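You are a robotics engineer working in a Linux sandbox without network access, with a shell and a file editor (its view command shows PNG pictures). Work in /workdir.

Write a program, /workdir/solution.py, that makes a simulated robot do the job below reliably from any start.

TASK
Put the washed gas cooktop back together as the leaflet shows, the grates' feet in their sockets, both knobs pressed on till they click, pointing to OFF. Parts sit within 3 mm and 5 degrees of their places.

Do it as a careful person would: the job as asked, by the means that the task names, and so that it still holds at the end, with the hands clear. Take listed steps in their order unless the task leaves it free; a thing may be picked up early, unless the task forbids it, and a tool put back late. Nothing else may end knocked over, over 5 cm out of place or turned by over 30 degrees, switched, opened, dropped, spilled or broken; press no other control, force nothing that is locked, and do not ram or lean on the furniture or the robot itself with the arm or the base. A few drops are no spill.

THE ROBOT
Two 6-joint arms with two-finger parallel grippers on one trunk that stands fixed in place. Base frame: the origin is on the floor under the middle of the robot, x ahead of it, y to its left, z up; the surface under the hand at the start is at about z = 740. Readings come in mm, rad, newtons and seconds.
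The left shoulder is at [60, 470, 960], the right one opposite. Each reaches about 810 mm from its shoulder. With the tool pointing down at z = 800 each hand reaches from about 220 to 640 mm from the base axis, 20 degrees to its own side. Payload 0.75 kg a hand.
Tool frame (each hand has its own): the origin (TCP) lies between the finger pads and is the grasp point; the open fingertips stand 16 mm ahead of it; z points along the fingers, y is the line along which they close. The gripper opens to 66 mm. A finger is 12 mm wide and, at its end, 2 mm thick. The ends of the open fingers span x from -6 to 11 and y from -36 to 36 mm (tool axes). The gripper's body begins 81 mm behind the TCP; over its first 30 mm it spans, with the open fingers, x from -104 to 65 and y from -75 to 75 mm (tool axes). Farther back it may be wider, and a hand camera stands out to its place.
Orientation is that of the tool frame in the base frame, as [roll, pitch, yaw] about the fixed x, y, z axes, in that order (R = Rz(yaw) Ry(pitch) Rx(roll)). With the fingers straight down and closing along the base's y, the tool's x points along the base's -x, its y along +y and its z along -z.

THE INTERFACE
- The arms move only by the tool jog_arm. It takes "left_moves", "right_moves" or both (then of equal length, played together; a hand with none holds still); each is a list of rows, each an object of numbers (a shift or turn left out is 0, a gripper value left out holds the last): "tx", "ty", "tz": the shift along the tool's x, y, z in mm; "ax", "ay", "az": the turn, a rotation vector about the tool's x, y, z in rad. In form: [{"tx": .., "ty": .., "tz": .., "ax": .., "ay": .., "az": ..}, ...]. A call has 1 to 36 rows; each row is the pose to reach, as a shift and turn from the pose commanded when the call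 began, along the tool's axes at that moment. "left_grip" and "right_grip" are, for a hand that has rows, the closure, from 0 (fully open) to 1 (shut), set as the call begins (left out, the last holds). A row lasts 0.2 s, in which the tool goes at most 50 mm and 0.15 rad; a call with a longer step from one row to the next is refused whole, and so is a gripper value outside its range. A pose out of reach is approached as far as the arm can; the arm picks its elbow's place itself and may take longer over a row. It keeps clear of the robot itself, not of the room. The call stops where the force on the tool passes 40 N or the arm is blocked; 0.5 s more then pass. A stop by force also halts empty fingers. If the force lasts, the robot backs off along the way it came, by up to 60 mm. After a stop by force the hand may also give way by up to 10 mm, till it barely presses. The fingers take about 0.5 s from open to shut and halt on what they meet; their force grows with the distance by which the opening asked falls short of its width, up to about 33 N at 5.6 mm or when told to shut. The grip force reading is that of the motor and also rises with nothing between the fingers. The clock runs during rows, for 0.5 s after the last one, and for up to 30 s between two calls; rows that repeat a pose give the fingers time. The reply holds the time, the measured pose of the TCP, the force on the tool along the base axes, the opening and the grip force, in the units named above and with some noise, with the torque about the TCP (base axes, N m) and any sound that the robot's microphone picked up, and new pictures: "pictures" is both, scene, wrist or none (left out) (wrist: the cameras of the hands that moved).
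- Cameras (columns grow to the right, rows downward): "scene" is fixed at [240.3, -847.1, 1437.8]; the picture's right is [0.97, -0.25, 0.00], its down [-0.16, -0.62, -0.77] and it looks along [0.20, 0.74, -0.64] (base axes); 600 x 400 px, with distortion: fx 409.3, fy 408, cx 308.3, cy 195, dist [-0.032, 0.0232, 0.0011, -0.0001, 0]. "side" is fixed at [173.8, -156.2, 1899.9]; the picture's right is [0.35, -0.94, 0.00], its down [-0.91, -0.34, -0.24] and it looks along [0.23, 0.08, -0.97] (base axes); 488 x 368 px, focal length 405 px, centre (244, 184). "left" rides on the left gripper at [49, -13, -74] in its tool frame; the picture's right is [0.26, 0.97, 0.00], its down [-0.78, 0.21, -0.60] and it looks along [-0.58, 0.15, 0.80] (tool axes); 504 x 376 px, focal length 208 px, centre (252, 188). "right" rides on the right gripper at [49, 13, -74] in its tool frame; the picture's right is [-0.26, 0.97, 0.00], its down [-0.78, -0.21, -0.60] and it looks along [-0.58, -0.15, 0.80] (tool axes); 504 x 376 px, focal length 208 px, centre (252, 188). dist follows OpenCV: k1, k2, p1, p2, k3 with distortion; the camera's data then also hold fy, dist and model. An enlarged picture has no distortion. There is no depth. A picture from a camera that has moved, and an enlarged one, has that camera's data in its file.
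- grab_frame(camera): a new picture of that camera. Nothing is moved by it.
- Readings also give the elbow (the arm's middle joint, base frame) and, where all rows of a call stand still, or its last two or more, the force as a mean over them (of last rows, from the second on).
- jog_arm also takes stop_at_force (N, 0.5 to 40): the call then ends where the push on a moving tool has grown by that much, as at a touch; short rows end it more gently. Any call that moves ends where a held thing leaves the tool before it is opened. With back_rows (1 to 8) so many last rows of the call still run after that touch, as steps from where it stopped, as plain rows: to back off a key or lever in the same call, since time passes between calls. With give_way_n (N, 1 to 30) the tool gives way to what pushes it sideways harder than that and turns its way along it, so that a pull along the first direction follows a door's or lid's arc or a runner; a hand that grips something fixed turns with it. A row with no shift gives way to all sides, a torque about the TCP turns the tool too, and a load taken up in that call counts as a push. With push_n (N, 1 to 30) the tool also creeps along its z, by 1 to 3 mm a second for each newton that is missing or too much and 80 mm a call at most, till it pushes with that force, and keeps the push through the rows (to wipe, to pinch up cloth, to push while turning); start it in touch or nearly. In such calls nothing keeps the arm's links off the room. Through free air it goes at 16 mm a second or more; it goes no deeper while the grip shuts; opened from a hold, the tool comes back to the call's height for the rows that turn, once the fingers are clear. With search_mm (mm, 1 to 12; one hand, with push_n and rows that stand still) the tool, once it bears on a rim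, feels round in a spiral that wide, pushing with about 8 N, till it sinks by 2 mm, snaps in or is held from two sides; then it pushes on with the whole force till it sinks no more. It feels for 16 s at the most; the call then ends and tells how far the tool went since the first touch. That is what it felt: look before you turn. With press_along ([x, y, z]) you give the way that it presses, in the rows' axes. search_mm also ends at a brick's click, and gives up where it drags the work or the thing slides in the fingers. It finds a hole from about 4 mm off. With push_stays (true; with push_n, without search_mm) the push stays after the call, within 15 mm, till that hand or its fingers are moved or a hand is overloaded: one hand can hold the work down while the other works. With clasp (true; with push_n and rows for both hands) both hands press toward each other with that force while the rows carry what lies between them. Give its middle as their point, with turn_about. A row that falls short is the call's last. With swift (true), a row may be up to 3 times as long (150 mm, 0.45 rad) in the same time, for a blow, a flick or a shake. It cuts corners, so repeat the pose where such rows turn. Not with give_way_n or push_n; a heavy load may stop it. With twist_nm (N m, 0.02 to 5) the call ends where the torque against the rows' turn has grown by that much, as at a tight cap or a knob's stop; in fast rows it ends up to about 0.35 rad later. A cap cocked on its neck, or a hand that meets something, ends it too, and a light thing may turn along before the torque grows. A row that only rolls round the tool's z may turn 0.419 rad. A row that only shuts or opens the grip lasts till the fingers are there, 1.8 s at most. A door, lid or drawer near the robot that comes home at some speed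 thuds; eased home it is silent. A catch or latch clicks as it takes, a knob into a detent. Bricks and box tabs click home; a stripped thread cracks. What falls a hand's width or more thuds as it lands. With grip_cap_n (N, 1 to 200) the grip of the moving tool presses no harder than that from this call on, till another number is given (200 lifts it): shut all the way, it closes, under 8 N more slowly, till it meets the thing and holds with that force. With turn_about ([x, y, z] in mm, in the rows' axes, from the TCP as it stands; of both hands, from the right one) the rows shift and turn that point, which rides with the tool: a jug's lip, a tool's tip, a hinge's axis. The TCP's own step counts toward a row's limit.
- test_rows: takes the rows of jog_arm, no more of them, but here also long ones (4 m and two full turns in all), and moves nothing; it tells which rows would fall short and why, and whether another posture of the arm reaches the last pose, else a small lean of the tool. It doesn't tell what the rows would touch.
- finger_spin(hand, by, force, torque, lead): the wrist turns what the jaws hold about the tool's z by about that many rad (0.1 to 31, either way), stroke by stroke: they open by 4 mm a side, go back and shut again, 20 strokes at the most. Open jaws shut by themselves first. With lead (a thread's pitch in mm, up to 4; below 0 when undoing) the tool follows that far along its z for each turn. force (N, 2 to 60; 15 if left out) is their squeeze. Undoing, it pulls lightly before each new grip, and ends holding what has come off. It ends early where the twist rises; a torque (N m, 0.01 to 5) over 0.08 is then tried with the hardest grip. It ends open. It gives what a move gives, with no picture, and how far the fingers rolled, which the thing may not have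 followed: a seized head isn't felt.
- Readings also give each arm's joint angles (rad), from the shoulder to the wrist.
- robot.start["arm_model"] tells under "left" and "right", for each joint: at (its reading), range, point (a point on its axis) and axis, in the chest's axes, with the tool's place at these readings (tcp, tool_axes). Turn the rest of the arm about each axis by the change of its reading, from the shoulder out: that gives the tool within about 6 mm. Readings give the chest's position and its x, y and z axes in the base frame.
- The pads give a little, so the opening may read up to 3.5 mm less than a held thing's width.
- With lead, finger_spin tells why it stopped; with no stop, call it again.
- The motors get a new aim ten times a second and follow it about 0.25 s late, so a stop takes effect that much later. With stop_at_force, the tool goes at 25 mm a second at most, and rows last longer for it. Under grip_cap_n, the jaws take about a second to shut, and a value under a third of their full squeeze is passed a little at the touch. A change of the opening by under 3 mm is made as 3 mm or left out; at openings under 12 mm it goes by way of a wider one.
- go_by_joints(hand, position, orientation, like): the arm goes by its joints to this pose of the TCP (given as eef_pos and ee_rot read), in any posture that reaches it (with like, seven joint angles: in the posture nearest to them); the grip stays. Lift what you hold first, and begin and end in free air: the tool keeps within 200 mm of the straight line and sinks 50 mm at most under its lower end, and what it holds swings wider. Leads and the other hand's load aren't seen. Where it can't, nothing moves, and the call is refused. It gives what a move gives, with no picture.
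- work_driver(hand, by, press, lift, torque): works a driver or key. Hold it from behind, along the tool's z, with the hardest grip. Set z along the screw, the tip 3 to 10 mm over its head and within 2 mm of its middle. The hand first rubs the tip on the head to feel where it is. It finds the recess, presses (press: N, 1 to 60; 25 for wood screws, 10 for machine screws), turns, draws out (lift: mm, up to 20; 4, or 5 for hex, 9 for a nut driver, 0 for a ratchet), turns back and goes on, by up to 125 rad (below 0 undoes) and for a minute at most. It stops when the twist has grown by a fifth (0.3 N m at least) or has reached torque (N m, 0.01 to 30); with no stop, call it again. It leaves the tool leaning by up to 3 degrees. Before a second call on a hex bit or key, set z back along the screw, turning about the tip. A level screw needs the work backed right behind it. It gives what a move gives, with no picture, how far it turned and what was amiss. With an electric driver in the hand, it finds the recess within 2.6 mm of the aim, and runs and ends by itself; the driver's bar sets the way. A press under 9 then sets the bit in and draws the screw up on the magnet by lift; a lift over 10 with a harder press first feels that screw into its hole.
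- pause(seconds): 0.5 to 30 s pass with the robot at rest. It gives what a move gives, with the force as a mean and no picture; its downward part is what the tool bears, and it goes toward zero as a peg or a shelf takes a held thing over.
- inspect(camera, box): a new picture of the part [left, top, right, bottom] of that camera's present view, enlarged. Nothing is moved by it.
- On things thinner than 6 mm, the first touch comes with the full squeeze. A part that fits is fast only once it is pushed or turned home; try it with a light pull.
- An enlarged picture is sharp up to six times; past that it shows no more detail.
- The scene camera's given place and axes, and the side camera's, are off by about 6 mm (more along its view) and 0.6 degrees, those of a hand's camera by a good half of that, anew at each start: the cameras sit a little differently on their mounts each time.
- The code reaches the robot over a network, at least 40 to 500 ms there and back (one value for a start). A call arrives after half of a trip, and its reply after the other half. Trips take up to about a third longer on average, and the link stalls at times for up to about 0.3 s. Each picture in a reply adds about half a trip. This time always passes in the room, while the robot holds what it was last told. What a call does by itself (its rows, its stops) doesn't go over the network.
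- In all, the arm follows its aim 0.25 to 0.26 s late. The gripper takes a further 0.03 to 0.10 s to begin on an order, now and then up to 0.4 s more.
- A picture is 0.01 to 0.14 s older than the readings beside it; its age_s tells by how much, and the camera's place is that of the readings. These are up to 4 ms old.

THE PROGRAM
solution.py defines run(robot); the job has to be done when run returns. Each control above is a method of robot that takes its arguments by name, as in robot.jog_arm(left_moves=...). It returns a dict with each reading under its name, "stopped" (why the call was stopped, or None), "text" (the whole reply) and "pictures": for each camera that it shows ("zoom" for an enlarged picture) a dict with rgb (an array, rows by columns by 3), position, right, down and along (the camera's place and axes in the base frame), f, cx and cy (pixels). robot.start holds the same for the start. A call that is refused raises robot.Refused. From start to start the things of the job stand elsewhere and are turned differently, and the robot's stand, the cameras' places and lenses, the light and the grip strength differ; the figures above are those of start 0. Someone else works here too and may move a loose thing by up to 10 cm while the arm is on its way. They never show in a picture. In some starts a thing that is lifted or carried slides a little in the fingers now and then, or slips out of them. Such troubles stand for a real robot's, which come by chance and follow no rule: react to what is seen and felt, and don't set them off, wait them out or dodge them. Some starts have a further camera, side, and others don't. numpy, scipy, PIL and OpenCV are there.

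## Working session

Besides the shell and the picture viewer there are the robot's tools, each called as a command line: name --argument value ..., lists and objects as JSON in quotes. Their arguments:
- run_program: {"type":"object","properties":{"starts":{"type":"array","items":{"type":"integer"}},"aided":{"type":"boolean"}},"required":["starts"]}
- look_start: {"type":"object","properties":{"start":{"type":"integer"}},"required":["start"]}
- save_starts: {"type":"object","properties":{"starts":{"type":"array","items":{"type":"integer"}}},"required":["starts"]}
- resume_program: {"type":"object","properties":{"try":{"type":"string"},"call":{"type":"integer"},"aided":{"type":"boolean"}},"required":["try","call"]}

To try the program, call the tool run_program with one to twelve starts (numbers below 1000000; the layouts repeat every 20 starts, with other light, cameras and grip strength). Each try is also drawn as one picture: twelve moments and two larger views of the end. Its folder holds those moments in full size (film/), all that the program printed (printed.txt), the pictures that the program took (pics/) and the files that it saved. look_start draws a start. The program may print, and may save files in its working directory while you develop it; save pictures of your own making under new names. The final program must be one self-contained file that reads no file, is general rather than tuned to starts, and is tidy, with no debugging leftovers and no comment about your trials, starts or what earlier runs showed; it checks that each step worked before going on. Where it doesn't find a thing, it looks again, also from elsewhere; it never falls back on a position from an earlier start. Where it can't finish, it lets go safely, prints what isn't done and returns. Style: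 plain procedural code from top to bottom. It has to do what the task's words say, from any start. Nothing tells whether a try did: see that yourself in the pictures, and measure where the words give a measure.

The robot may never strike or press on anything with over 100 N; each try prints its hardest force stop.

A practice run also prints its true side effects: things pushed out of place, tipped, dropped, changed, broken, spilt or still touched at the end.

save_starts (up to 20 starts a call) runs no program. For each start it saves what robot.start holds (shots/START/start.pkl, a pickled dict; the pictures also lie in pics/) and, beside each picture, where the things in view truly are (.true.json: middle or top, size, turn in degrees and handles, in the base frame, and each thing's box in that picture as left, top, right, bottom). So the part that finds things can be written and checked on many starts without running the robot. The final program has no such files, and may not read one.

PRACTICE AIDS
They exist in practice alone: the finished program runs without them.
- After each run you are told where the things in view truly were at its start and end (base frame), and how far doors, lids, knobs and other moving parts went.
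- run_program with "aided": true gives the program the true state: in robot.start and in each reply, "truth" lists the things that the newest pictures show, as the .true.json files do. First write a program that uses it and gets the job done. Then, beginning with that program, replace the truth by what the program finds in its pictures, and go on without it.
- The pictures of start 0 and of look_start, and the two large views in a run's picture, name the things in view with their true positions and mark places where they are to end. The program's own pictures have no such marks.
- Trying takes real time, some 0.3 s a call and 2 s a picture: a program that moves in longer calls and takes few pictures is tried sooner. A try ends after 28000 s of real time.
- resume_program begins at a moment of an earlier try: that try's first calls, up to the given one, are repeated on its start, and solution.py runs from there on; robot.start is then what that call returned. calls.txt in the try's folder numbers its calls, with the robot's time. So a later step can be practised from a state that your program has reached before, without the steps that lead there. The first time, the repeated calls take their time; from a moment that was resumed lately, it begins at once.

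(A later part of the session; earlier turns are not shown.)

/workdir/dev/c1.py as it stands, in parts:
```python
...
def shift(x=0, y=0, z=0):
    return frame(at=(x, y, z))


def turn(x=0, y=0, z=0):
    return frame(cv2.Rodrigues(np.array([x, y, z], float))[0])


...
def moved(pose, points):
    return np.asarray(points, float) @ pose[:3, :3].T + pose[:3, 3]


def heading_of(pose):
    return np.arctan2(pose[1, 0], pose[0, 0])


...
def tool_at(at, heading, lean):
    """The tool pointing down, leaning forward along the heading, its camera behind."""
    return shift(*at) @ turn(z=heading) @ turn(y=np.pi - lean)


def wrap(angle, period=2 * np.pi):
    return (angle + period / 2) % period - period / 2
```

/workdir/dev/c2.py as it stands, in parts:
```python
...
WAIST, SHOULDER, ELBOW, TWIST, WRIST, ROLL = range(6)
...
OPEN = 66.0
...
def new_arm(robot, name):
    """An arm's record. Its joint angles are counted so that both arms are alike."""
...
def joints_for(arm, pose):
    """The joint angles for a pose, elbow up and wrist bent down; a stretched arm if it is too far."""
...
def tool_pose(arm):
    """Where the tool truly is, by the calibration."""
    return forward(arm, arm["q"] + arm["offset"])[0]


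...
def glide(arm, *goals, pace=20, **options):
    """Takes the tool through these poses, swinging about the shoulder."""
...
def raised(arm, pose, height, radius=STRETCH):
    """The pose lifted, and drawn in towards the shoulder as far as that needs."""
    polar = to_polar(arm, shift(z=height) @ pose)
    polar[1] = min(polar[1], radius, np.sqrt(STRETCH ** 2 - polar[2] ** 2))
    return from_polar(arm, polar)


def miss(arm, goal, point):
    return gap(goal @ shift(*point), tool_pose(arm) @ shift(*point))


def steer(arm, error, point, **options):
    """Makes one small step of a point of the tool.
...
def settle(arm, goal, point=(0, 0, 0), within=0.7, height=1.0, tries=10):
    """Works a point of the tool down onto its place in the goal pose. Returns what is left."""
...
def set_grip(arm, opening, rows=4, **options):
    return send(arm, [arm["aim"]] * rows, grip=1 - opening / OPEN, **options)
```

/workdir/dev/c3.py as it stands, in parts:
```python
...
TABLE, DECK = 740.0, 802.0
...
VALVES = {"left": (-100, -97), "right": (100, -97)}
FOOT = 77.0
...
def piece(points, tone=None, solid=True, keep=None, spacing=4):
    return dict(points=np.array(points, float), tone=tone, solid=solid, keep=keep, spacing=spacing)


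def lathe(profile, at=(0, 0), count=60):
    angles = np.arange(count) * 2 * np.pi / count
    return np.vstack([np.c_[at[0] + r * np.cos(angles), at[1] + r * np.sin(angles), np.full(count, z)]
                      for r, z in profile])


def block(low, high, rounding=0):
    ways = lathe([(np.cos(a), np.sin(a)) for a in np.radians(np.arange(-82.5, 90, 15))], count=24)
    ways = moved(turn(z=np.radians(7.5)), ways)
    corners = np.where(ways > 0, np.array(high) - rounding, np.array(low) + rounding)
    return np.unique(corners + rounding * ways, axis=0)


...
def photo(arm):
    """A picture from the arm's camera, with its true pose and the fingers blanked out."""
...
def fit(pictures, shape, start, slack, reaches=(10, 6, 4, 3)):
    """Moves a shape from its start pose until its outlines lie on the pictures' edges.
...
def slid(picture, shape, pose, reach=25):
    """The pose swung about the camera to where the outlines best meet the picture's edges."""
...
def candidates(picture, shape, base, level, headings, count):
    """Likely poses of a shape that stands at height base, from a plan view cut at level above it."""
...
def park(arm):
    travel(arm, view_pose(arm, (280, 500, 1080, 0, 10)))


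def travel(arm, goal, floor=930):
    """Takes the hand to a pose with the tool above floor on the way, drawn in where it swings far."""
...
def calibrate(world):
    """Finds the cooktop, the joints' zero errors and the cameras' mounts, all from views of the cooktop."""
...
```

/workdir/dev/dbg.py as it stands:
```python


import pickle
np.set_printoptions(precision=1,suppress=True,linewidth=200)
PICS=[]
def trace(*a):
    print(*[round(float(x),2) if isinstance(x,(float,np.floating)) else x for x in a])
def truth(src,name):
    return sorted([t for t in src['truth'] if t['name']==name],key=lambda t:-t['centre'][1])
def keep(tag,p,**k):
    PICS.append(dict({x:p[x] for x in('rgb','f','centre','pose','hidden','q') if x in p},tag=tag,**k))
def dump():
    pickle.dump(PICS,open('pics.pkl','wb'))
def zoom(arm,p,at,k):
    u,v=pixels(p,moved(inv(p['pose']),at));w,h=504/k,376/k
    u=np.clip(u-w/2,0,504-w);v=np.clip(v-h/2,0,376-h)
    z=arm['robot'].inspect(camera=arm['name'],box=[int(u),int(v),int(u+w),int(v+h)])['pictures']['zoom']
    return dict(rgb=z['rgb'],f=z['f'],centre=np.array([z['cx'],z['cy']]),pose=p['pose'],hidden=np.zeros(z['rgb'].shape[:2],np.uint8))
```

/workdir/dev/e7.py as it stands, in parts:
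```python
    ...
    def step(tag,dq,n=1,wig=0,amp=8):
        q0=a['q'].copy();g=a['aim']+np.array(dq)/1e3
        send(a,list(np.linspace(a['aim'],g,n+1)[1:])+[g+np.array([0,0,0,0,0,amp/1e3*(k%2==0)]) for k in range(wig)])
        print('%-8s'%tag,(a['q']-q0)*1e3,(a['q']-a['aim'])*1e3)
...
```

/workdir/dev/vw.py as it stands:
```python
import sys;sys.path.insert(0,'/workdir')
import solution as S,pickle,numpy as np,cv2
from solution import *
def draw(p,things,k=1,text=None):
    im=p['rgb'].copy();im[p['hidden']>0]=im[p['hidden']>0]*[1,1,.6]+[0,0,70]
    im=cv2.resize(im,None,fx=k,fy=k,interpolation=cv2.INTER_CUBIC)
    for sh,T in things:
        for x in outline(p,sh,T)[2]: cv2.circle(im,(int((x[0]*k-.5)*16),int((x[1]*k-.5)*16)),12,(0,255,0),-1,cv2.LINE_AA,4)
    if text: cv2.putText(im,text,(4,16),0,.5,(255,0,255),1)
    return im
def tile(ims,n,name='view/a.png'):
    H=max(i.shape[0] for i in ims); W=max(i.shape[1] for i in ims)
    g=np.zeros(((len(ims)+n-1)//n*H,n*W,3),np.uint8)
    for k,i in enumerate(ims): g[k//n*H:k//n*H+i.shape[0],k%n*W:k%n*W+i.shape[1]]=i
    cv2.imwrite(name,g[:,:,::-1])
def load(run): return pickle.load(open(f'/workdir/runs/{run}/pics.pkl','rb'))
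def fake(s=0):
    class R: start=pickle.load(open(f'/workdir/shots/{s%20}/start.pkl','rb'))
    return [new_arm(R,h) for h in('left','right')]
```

View /workdir/view/a.png

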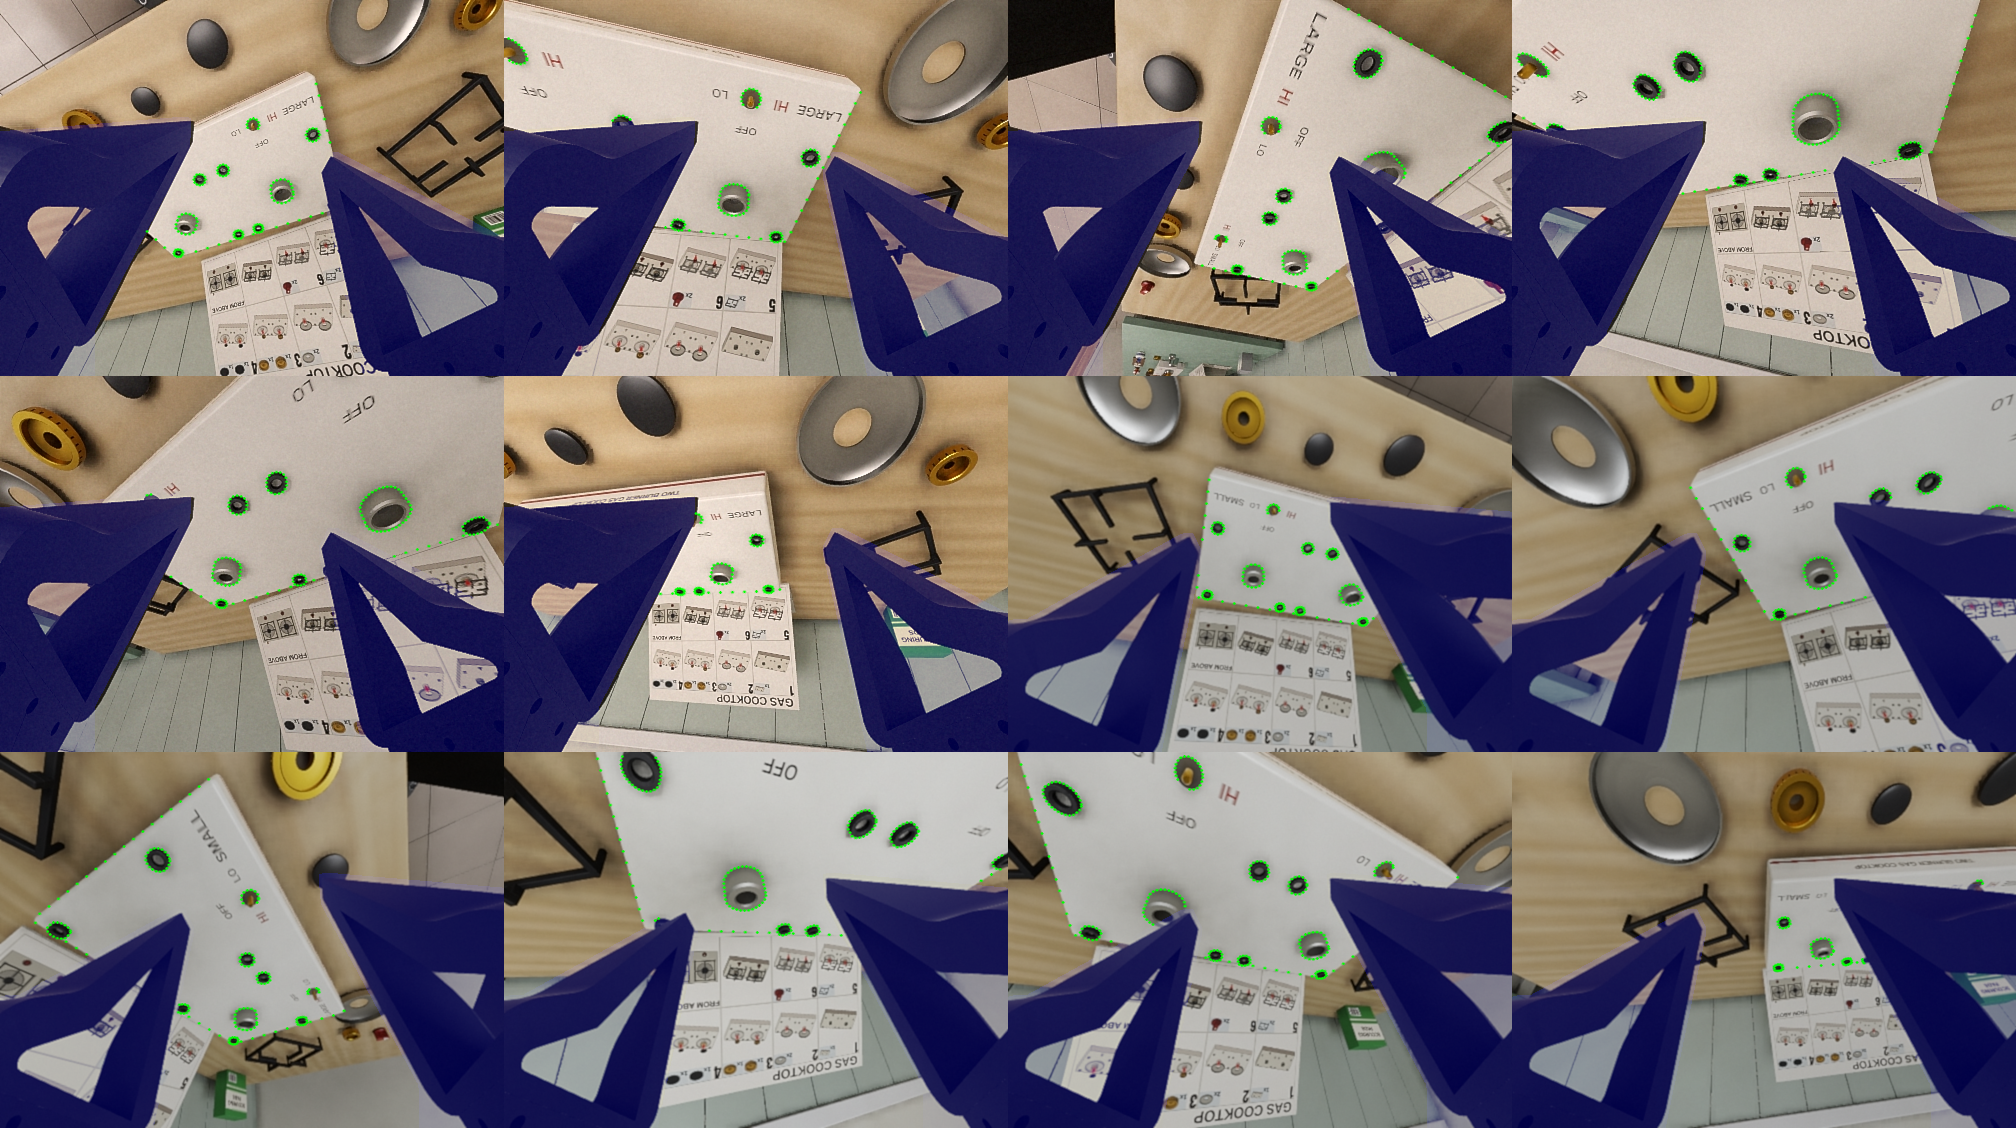

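```bash
cd /workdir
cat > dev/c4.py <<'EOF'


# ---------------------------------------------------------------- parts


def grate_shape():
    shape = []
    for quarter in range(4):
        around = turn(z=quarter * np.pi / 2)
        shape += [piece(moved(around, points), "black") for points in (
            block((-FOOT, FOOT - 4, 26), (FOOT, FOOT + 4, 34)), block((-3, 28, 48), (3, 81, 56)),
            block((-3, 73, 34), (3, 81, 48)), lathe([(2.5, 0), (4, 2), (4, 34)], (FOOT, FOOT), 16))]
    return shape


def head_kind(radius):
    return dict(shape=[piece(lathe([(radius, 12), (radius, 26)]), "brass")], level=20, radius=radius, height=26,
                period=0, grips=[(0, 0, 2 * radius)], tip=14, touch=20, seat=10, entry=12)


def cap_kind(radius):
    return dict(shape=[piece(lathe([(radius, 5), (radius, 10.5), (radius / 2, 13)]), "black")], level=8, radius=radius,
                height=14, period=0, grips=[(0, 0, 2 * radius)], tip=3.5, touch=8, seat=31, entry=5)


KINDS = {
    "drip bowl": dict(
        shape=[piece(lathe([(63, 20)], count=120), "steel", False), piece(lathe([(20, 1)]), "wood", False)], level=20,
        radius=63, height=20, period=0, grips=[(62, 0, 2), (-62, 0, 2)], tip=11, touch=16, seat=0, entry=22),
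    "large burner head": head_kind(29), "small burner head": head_kind(22),
    "large burner cap": cap_kind(29), "small burner cap": cap_kind(22),
    "pan grate": dict(shape=grate_shape(), level=30, radius=82, height=56, period=np.pi / 2,
                      grips=[(54.5, 0, 53), (-54.5, 0, 53)], tip=43, touch=52, seat=0, entry=7),
    "burner knob": dict(
        shape=[piece(lathe([(18, 0), (18, 5)]), "red"), piece(block((-17, -7, 5), (17, 7, 25), 1.5), "red")], level=8,
        radius=18, height=25, period=2 * np.pi, grips=[(0, 0, 14), (0, np.pi / 2, 34), (0, -np.pi / 2, 34)], tip=9,
        touch=17, seat=3, entry=20),
}
STANDING = (25, 25, 2, 0.008, 0.008, 0.3)
HELD = (4, 4, 4, 0.1, 0.1, 0.1)


# ---------------------------------------------------------------- planning


def grip_pose(kind, grip, lean):
    """The tool's pose in the part's frame: its lowest corner at the kind's tip height, its pads centred."""
    side, heading, _ = grip
    tool = tool_at((0, 0, 0), 0, lean)
    near, far, near_root, far_root = moved(tool, [(8.9, 0, 14.9), (-0.9, 0, 14.7), (20.8, 0, -45), (-26.1, 0, -55)])
    level = near[2] + kind["touch"] - kind["tip"]
    edges = np.array([near, near_root]), np.array([near, far, far_root])
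    middle = np.mean([np.interp(level, edge[:, 2], edge[:, 0]) for edge in edges])
    return shift(y=side) @ turn(z=heading) @ shift(-middle, 0, kind["tip"] - near[2]) @ tool


def wide_enough(grip):
    return min(OPEN, grip[2] + 22)


def hand_points(opening):
    points = [(x, y, -81) for x in np.linspace(-104, 65, 10) for y in np.linspace(-75, 75, 9)]
    for z in np.linspace(15, -60, 7):
        back = (15 - z) / 60
        for x in (9 + 12 * back, -1 - 22 * back):
            points += [(x, side * (opening / 2 + y), z) for side in (-1, 1) for y in (0, 2 + 26 * back)]
    return np.array(points)


def clearance(world, points, skip):
    """How near these points come to the cooktop or to a part other than skip, from above or from the side."""
    things = [(world["cooktop"], (200, 125), 0)]
    things += [(world["cooktop"] @ shift(*valve), 9, 24) for valve in VALVES.values()]
    for part in world["parts"]:
        kind = KINDS[part["name"]]
        if part is not skip and part["pose"] is not None:
            things.append((part["pose"], (82, 82) if part["name"] == "pan grate" else kind["radius"], kind["height"]))
    least = np.inf
    for pose, size, height in things:
        local = moved(inv(pose), points)
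        aside = (abs(local[:, :2]) - size).max(1) if np.ndim(size) else norm(local[:, :2], axis=1) - size
        least = min(least, np.maximum(aside, local[:, 2] - height).min())
    return least


def strain(arm, pose):
    """How awkward a pose is for the arm; infinite where it cannot work there."""
    q = joints_for(arm, pose)
    if (q < arm["lowest"]).any() or (q > arm["highest"] - 0.1).any() or q[ELBOW] < 0.3 or q[WRIST] < 0.25 or abs(q[TWIST]) > 1.7:
        return np.inf
    return ((max(0, 0.9 - q[ELBOW]) / 0.3) ** 2 + (max(0, 0.7 - q[WRIST]) / 0.3) ** 2 + (q[ROLL] / 1.6) ** 4
            + (max(0, abs(q[TWIST]) - 0.5) / 0.7) ** 2)


def best_turn(world, arm, part, pose, grip, lean, rise):
    """Of the poses that the part's symmetry makes equal to this one, the easiest to work at."""
    kind = KINDS[part["name"]]
    tool, points = grip_pose(kind, grip, lean), hand_points(wide_enough(grip))
    best = (np.inf, None)
    for angle in np.arange(0, 2 * np.pi - 0.01, kind["period"] or np.pi / 12):
        turned = pose @ turn(z=angle)
        cost = max(strain(arm, turned @ tool), strain(arm, shift(z=rise) @ turned @ tool))
        if cost < best[0]:
            cost += (max(0, 12 - clearance(world, moved(turned @ tool, points), part)) / 3.5) ** 3
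            best = min(best, (cost, turned), key=lambda option: option[0])
    return best


def plan_move(world, part, source, target, arms):
    """The easiest way to take a part from source to target in one grip."""
    kind, best = KINDS[part["name"]], dict(cost=np.inf)
    for arm in arms:
        for grip in kind["grips"]:
            for lean in np.radians(np.arange(2, 48, 4)):
                cost = ((lean - 0.15) / 0.3) ** 2 + abs(grip[1])
                if cost < best["cost"]:
                    taking, start = best_turn(world, arm, part, source, grip, lean, 25)
                    cost += taking
                if cost < best["cost"]:
                    putting, end = best_turn(world, arm, part, target, grip, lean, kind["entry"] + 15)
                    if cost + putting < best["cost"]:
                        best = dict(cost=cost + putting, arm=arm, grip=grip, lean=lean, start=start, end=end)
    return best


# ---------------------------------------------------------------- handling


def same_turn(kind, pose, like):
    """The pose turned, within the part's symmetry, to be as like the other as it can."""
    off = heading_of(inv(pose) @ like)
    return pose @ turn(z=off - wrap(off, kind["period"]) if kind["period"] else off)


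def descend(arm, goal, point=(0, 0, 0)):
    """Lowers the tool onto a pose in small steps, correcting its course at each."""
    for _ in range(12):
        error = miss(arm, goal, point)
        if error[2] > -5:
            break
        steer(arm, np.r_[0.75 * error[:2], max(0.75 * error[2], -10), 0.75 * error[3:]], point)
    return settle(arm, goal, point)
EOF
cat > dev/e9.py <<'EOF'


def run(robot):
    world=dict(arms=[new_arm(robot,h) for h in('left','right')])
    for a in world['arms']: park(a)
    calibrate(world)
    world['parts']=[dict(name=t['name'],pose=shift(*t['centre'][:2],TABLE)@turn(z=np.radians(t['yaw']+90))) for t in robot.start['truth'] if t['name'] in KINDS]
    keep('truth',{},truth=robot.start['truth'],cooktop=world['cooktop'])
    seen=set()
    for part in world['parts']:
        n=part['name'];kind=KINDS[n]
        if n in seen: continue
        seen.add(n)
        plan=plan_move(world,part,part['pose'],part['pose'],world['arms']);a=plan['arm']
        b=[x for x in world['arms'] if x is not a][0]
        G=grip_pose(kind,plan['grip'],plan['lean']);pose=plan['start']
        set_grip(a,wide_enough(plan['grip']))
        travel(a,raised(a,pose@G,80))
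        for k,h in enumerate((kind['height']-kind['tip']+15,0)):
            p=photo(a);pose,sc=fit([p],kind['shape'],slid(p,kind['shape'],pose),STANDING)
            keep('look',p,name=n,found=pose);trace(n,a['name'],np.degrees(plan['lean']),sc,pose[:3,3]-part['pose'][:3,3])
            keep('lookzoom',zoom(a,p,pose[:3,3]+[0,0,15],1.5 if kind['radius']>50 else 3),name=n,found=pose)
            pose[2,3]=TABLE
            if h: glide(a,shift(z=h)@pose@G)
        e=descend(a,pose@G)
        set_grip(a,0,6);H=inv(tool_pose(a))@pose;trace('  grip',e[:3],a['opening'])
        glide(a,raised(a,tool_pose(a),60),pace=10)
        p=photo(a);keep('held',p,name=n,found=tool_pose(a)@H,tool=tool_pose(a));trace('  lifted',a['opening'])
        s=a['side'];big=kind['radius']>50
        at=np.array([400,s*(120 if big else 60),1040.])
        travel(a,shift(*at)@turn(z=-s*.3)@G)
        for z,lean,d in ((1060,52,150),(930,75,110)):
            travel(b,tool_at(at+[-20,-s*(d+(90 if big else 0)),z-1040],s*1.4,np.radians(lean)))
            p=photo(b);F=tool_pose(a)@H
            keep('show',zoom(b,p,F[:3,3]+[0,0,15],1.6 if big else 5),name=n,found=F)
        park(b)
        travel(a,raised(a,pose@G,40));descend(a,pose@inv(H));set_grip(a,wide_enough(plan['grip']))
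        glide(a,raised(a,tool_pose(a),60),pace=10);park(a)
        dump()
EOF
cat dev/c1.py dev/c2.py dev/c3.py dev/c4.py dev/dbg.py dev/e9.py > solution.py; cat > dev/a3.py <<'EOF'
from vw import *
import time
P=load('013_start0');T=P[0]['truth']
world=dict(arms=fake(0),cooktop=P[0]['cooktop'])
world['parts']=[dict(name=t['name'],pose=shift(*t['centre'][:2],TABLE)@turn(z=np.radians(t['yaw']+90))) for t in T if t['name'] in KINDS]
for part in world['parts']:
    t=time.time();p=plan_move(world,part,part['pose'],part['pose'],world['arms'])
    print(part['name'],p['cost'],p['arm']['name'],p['grip'],np.degrees(p['lean']),np.degrees(heading_of(p['start'])),time.time()-t)
ims=[]
for p in P[1:]:
    th=[]
    for n,k in KINDS.items():
        t=time.time()
        for c in candidates(p,k['shape'],TABLE,k['level'],np.arange(0,k['period'],np.radians(4 if n=='pan grate' else 30)) if k['period'] else [0],3):
            pose,sc=fit([p],k['shape'],c,STANDING)
            d=min((norm(q['pose'][:2,3]-pose[:2,3]),i) for i,q in enumerate(world['parts']) if q['name']==n)
            if sc>.4: th.append((k['shape'],pose));print('  ',n,round(sc,2),pose[:3,3]-world['parts'][d[1]]['pose'][:3,3],round(time.time()-t,2))
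    ims.append(draw(p,th));print()
tile(ims,4)
EOF
python3 dev/a3.py
```

```text
drip bowl 0.29450189039553953 left (62, 0, 2) 2.0 -60.00000000000001 0.10211992263793945
large burner head 0.13249057790459676 right (0, 0, 58) 6.000000000000001 32.99999999999997 0.08221602439880371
large burner cap 0.006869197259737316 right (0, 0, 58) 10.0 71.99999999999996 0.05350780487060547
pan grate 0.21875750197943208 left (-54.5, 0, 53) 14.0 -24.00000000000002 0.03136467933654785
drip bowl 0.36320238110065395 right (62, 0, 2) 2.0 -14.999999999999998 0.14803361892700195
small burner head 0.1822052164619755 left (0, 0, 44) 6.000000000000001 -17.000000000000032 0.052781105041503906
small burner cap 0.006749121581071226 left (0, 0, 44) 10.0 -76.0 0.03630638122558594
pan grate 0.02107996298770212 right (-54.5, 0, 53) 10.0 -14.999999999999996 0.03897809982299805
burner knob 2.7814719791096407 left (0, -1.5707963267948966, 34) 2.0 170.0 0.037741661071777344
burner knob 1.9725420069274064 right (0, -1.5707963267948966, 34) 2.0 110.0 0.03421425819396973
   drip bowl 1.0 [ 1.3  2.7 -0.1] 0.11
   drip bowl 0.46 [275.7  44.6  -0. ] 0.12
   large burner head 1.0 [ 2.8  1.3 -0.1] 0.05
   large burner head 0.56 [269.8 246.9  -0. ] 0.06
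   small burner head 1.0 [ 2.6  2.5 -0.1] 0.05
   small burner head 0.86 [257.8 -59.7  -0.1] 0.06
   large burner cap 1.0 [ 2.1  2.4 -0.1] 0.05
   large burner cap 0.62 [306.5  40.1  -0. ] 0.06
   large burner cap 0.58 [ -45.4 -108.9    0. ] 0.07
   small burner cap 1.0 [1.9 1.6 0. ] 0.06
   small burner cap 0.5 [377.1 157.1   0. ] 0.06
   small burner cap 0.43 [ 48.6 126.3   0. ] 0.07
   pan grate 0.99 [ 2.4  3.8 -0.7] 0.62
   pan grate 0.4 [-51.   26.6  -0.2] 0.65

   drip bowl 1.0 [-1.2  4.6 -0.1] 0.08
   small burner head 1.0 [-0.5  3.7 -0. ] 0.05
   large burner cap 0.55 [ 40.4 103.3   0.2] 0.05
   large burner cap 0.44 [275.6 261.6  -0. ] 0.06
   large burner cap 0.53 [221.4 458.5  -0.1] 0.07
   small burner cap 0.64 [316.2 375.1  -0.1] 0.05
   small burner cap 0.62 [271.8 558.9   0. ] 0.05
   small burner cap 0.58 [375.2 486.4   0. ] 0.06
   pan grate 1.0 [-0.7  4.1 -0.8] 0.57
   pan grate 0.76 [-32.1 -68.   -0.3] 0.6

   large burner head 0.56 [508.5 752.1   0.1] 0.05
   large burner head 0.56 [511.3 753.2  -0. ] 0.05
   small burner head 0.77 [494.1 440.9  -0.1] 0.05
   large burner cap 0.67 [539.  555.7  -0. ] 0.05
   small burner cap 0.59 [271.7 569.8  -0. ] 0.05
   small burner cap 0.52 [455.4 307.3   0. ] 0.05
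   pan grate 0.93 [-0.5  6.1 -1.9] 0.57
   burner knob 0.92 [-1.7  6.3 -0. ] 0.38

   large burner head 0.56 [226.  212.8  -0.1] 0.05
   small burner head 0.46 [223.3 -86.7  -0. ] 0.05
   small burner head 0.41 [211.5 -98.8  -0. ] 0.06
   large burner cap 0.64 [261.1   2.1   0.1] 0.05
   large burner cap 0.57 [673.1 134.5   0. ] 0.06
   small burner cap 0.43 [277.3 569.7   0. ] 0.05
   small burner cap 0.48 [310.3 124.9   0.1] 0.05
   small burner cap 0.41 [451.4 316.5  -0. ] 0.06
   pan grate 0.97 [ 1.7  5.7 -1.8] 0.58
   burner knob 0.43 [ 0.9  6.  -0. ] 0.37

   drip bowl 1.0 [ 3.3  2.3 -0.1] 0.08
   large burner head 1.0 [ 3.2  1.7 -0. ] 0.05
   large burner head 0.71 [273.8  39.7  -0. ] 0.06
   small burner head 1.0 [ 2.7  1.2 -0.1] 0.05
   small burner head 0.86 [ 259.2 -260.6   -0. ] 0.06
   large burner cap 1.0 [ 3.   2.1 -0.3] 0.05
   large burner cap 0.44 [ 309.1 -160.     0.1] 0.06
   large burner cap 0.77 [  27.5 -201.6   -0. ] 0.07
   small burner cap 1.0 [ 2.8  1.5 -0.1] 0.05
   small burner cap 0.5 [374.4 -32.2  -0. ] 0.05
   pan grate 0.98 [ 5.3  2.6 -0.5] 0.56
   pan grate 0.46 [25.9 77.9 -0.1] 0.58
   pan grate 0.55 [-43.8  17.7   0.5] 0.59

   drip bowl 1.0 [ 3.5  2.1 -0. ] 0.08
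   large burner head 0.97 [ 3.3  1.8 -0.1] 0.05
   large burner head 0.42 [-166.2 -473.4   -0. ] 0.06
   large burner cap 0.63 [  32.2 -184.9   -0. ] 0.05
   large burner cap 0.43 [ 427.7 -356.5   -0.1] 0.06
   small burner cap 0.85 [ 77.3 -72.6   0.2] 0.05
   small burner cap 0.62 [ 174.4 -426.6   -0. ] 0.05
   small burner cap 0.75 [ 480.8 -233.8   -0.1] 0.06
   pan grate 0.99 [ 4.8  2.8 -0.3] 0.58
   pan grate 0.99 [ 5.   2.8 -0.4] 0.62

   small burner cap 0.43 [ 337.6 -189.4    0.2] 0.05
   pan grate 0.97 [ 5.6  4.3 -0.9] 0.56
   pan grate 0.46 [-57.2  21.   -0.2] 0.57

   large burner head 0.5 [232.4  78.   -0. ] 0.04
   large burner cap 0.42 [ 298.4 -818.8   -0. ] 0.05
   large burner cap 0.78 [ 260.8 -113.4    0.3] 0.05
   small burner cap 0.48 [ 293.2 -329.8    0.1] 0.06
   pan grate 0.97 [4.4 2.8 0.3] 0.6
   pan grate 0.49 [-14.6 -69.5  -1. ] 0.62
   burner knob 0.67 [139.5 439.9  -0.2] 0.36
```

View /workdir/view/a.png

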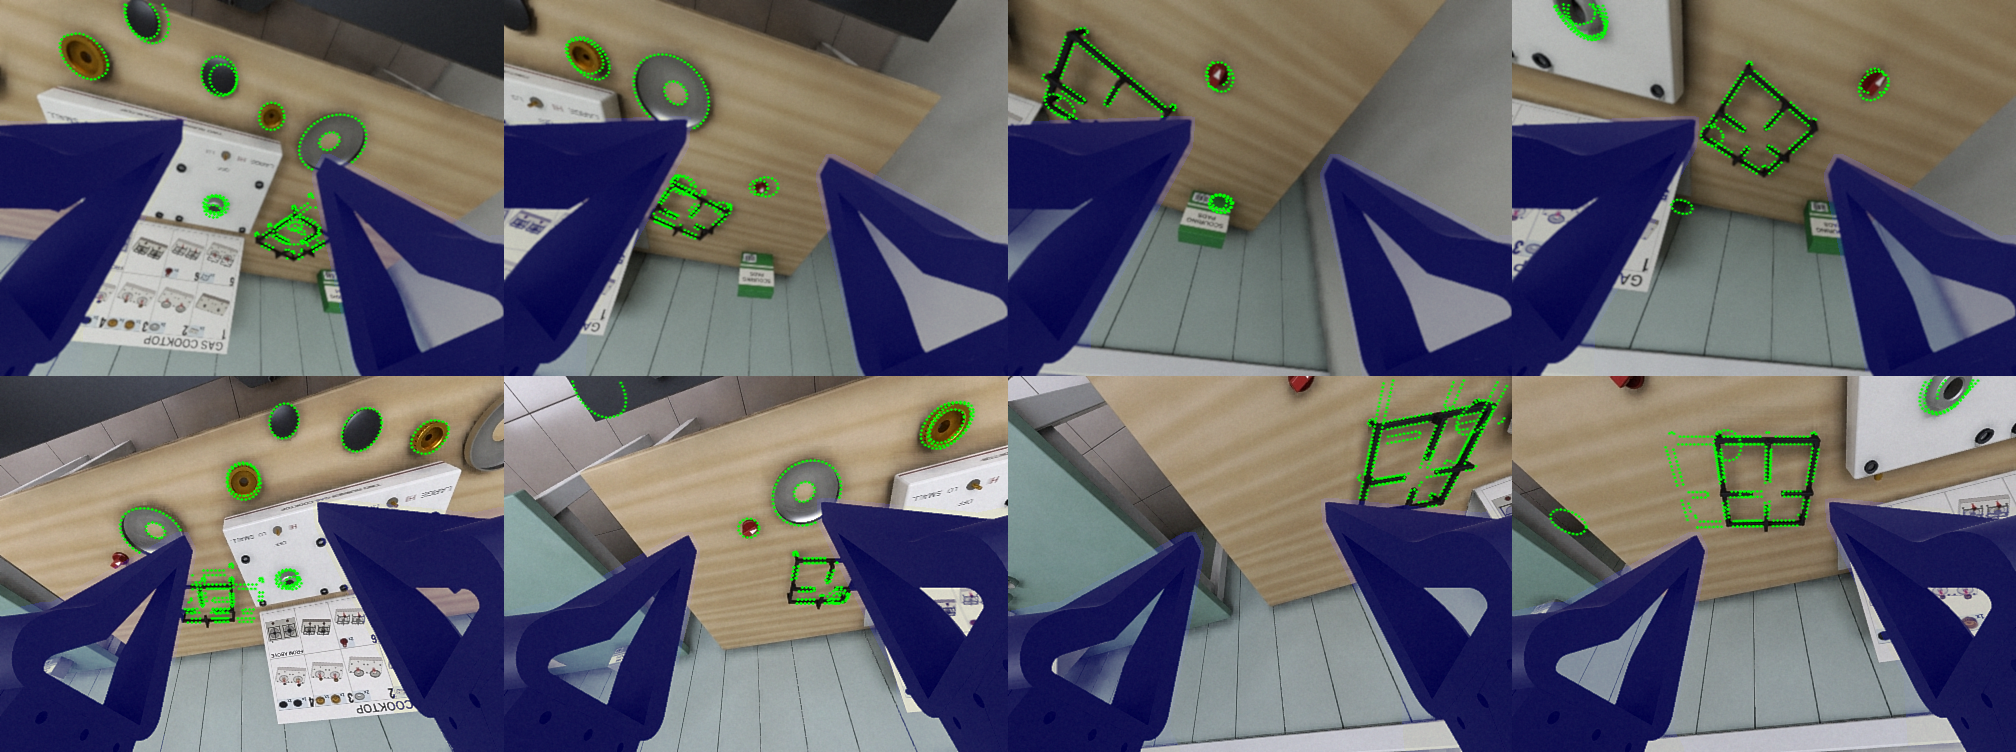

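run_program --starts '[0]' --aided true

```text
start 0: the program ran to its end; ended at 742 s after 299 calls; force stops 0; side effects: none; picture: runs/015_start0/film.png
truly, at the start (base frame, mm): gas cooktop middle [512.0, -2.0, 782.0], turned -89.0 degrees; drip bowl middle [353.0, 293.0, 750.0], turned 105.0 degrees; large burner head middle [318.0, -143.0, 753.0], turned 168.0 degrees; large burner cap middle [293.0, 59.0, 747.0], turned 57.0 degrees; pan grate middle [652.0, 339.0, 768.0], turned 66.0 degrees; drip bowl middle [374.0, -361.0, 750.0], turned -105.0 degrees; small burner head middle [328.0, 161.0, 753.0], turned -77.0 degrees; small burner cap middle [249.0, -58.0, 747.0], turned 134.0 degrees; pan grate middle [615.0, -345.0, 768.0], turned 165.0 degrees; burner knob middle [520.0, 501.0, 753.0], turned 80.0 degrees; burner knob middle [420.0, -483.0, 753.0], turned 20.0 degrees
truly, at the end (base frame, mm): gas cooktop middle [512.0, -2.0, 782.0], turned -89.0 degrees; drip bowl middle [357.0, 293.0, 750.0], turned 108.0 degrees; large burner head middle [318.0, -143.0, 753.0], turned 169.0 degrees; large burner cap middle [294.0, 59.0, 747.0], turned 57.0 degrees; pan grate middle [652.0, 338.0, 768.0], turned 67.0 degrees; drip bowl middle [374.0, -361.0, 750.0], turned -105.0 degrees; small burner head middle [316.0, 204.0, 755.0], turned -28.0 degrees; small burner cap middle [248.0, -59.0, 747.0], turned 134.0 degrees; pan grate middle [615.0, -345.0, 768.0], turned 165.0 degrees; burner knob middle [494.0, 507.0, 753.0], turned 77.0 degrees; burner knob middle [420.0, -483.0, 753.0], turned 20.0 degrees
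calibrated 12 [-0.3  0.1 -0.   2.1  0.3  2.2] [-0.3 -0.1 -0.1  1.3 -0.7  1.5] [503.3   0.8] -89.23 2.47
drip bowl left 2.0 0.92 [1.1 3.5 1.1]
drip bowl left 2.0 0.56 [ 1.4  2.8 -0.5]
  grip [ 0.1 -0.1 -0.8] 1.8
  lifted 1.8
large burner head right 6.0 0.97 [ 4.2  2.8 -0.7]
large burner head right 6.0 0.99 [ 5.1  3.  -1.7]
  grip [-0.3 -0.6  0.2] 56.9
  lifted 56.9
large burner cap right 10.0 1.0 [ 3.2  3.3 -0.3]
large burner cap right 10.0 0.96 [ 3.9  3.5 -0.7]
  grip [ 0.3 -0.2  0.4] 56.5
  lifted 56.5
pan grate left 14.0 0.9 [ 0.9  5.2 -0.3]
pan grate left 14.0 0.88 [ 1.1  4.8 -0.1]
  grip [-0.  -0.  -0.1] 56.9
  lifted 56.9
small burner head left 6.0 0.96 [ 2.2  1.9 -0.1]
small burner head left 6.0 0.97 [ 2.8  1.2 -1.9]
  grip [ 0.3 -0.3 -0.5] 43.6
  lifted 0.0
small burner cap left 10.0 1.0 [ 3.  -0.8  0.1]
small burner cap left 10.0 0.93 [ 2.7 -0.7  0.7]
  grip [ 1.3  1.2 -4.8] 42.5
  lifted 42.5
burner knob left 2.0 1.0 [-1.7  4.7 -0.8]
burner knob left 2.0 1.0 [-1.1  5.1 -2.5]
  grip [-0.4  0.   0. ] 33.1
  lifted 33.1
```

```bash
cd /workdir; cat > dev/a4.py <<'EOF'
from vw import *
P=load('015_start0')
tile([draw(p,[]) for p in P if p['tag']=='show'],4)
tile([draw(p,[(KINDS[p['name']]['shape'],p['found'])]) for p in P if p['tag']=='held'],4,'view/b.png')
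EOF
python3 dev/a4.py; sed -n 1,400p runs/015_start0/calls.txt | wc -l
```

```text
299
```

View /workdir/view/a.png

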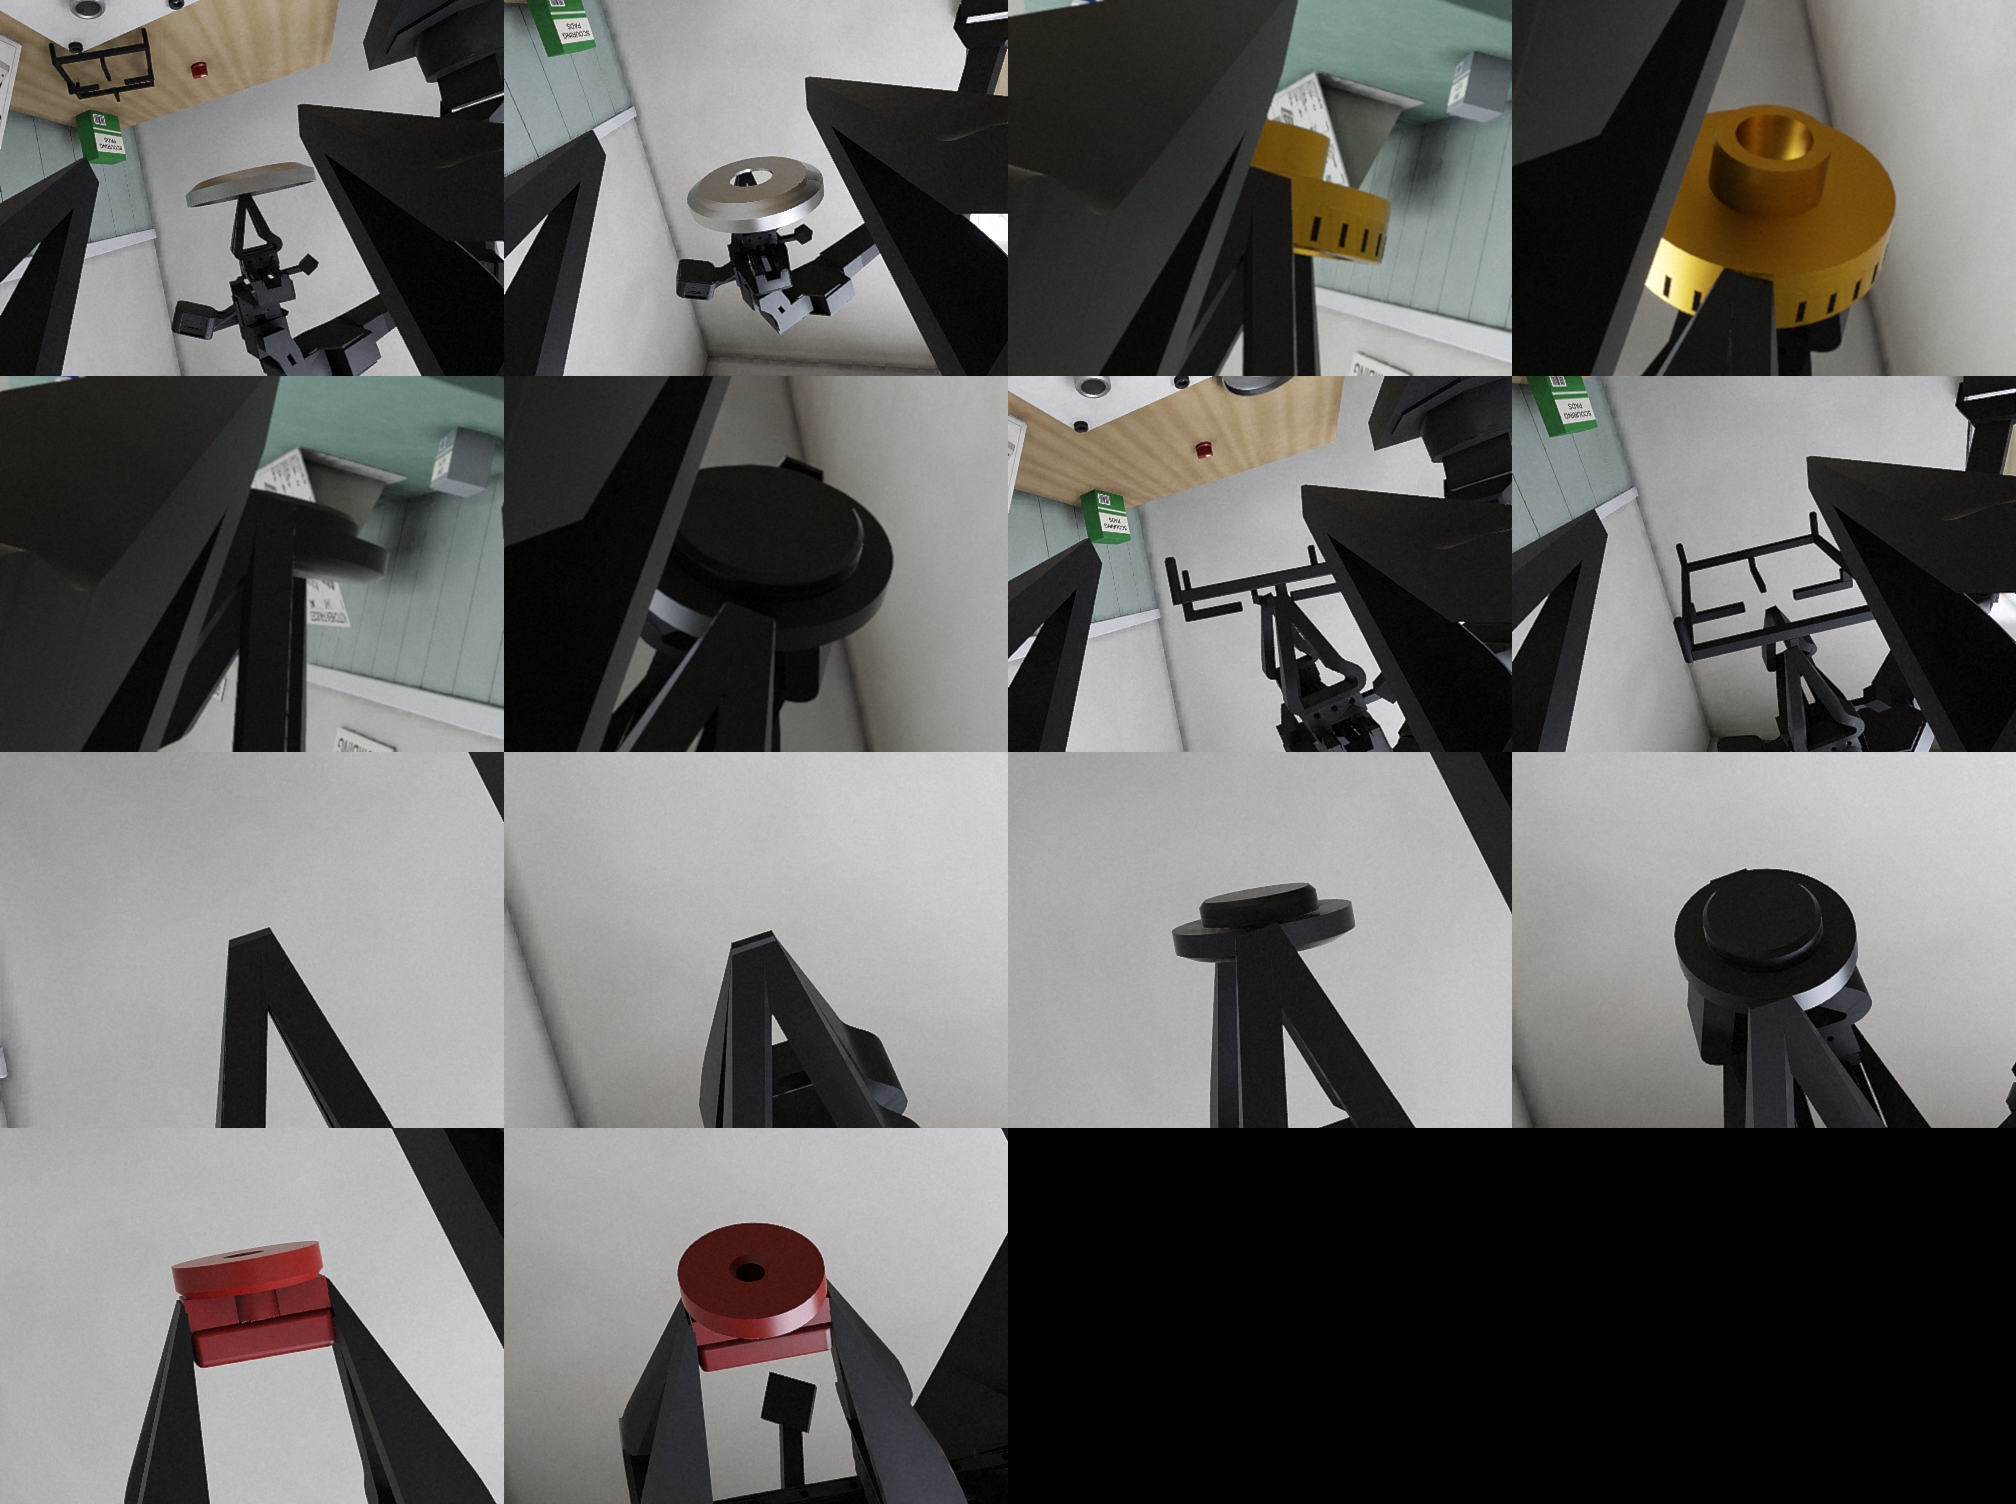

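View /workdir/view/b.png

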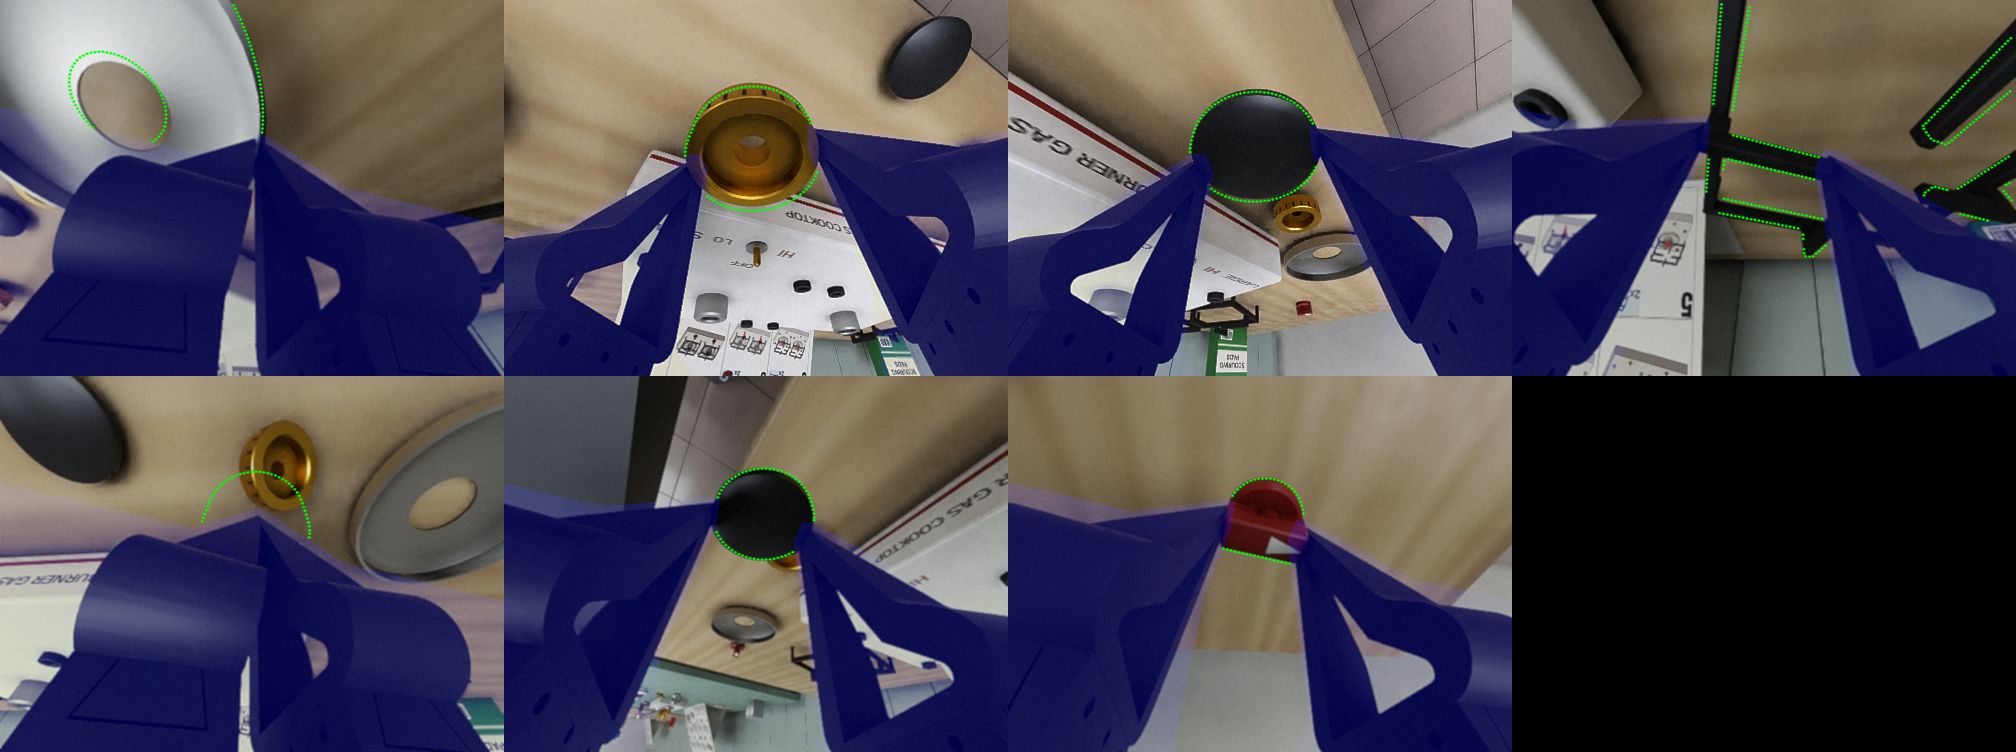

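```bash
cd /workdir; cat > dev/a4.py <<'EOF'
from vw import *
P=load('015_start0')
tile([draw(p,[(KINDS[p['name']]['shape'],p['found'])]) for p in P if p['tag']=='lookzoom'][::2]+[draw(p,[(KINDS[p['name']]['shape'],p['found'])]) for p in P if p['tag']=='lookzoom'][1:8:6],3)
S_=[p for p in P if p['tag']=='show']
def crop(p,x,y,w,h,k): return cv2.resize(np.uint8(255*(p['rgb'][y:y+h,x:x+w]/255)**.6),None,fx=k,fy=k,interpolation=cv2.INTER_CUBIC)
tile([crop(S_[0],170,140,170,100,5)[::-1,::-1],crop(S_[1],170,140,170,100,5)[::-1,::-1],crop(S_[6],150,150,170,100,5)[::-1,::-1],crop(S_[7],160,130,212,165,4)[::-1,::-1]],2,'view/b.png')
EOF
python3 dev/a4.py
```

```text
(no output)
```

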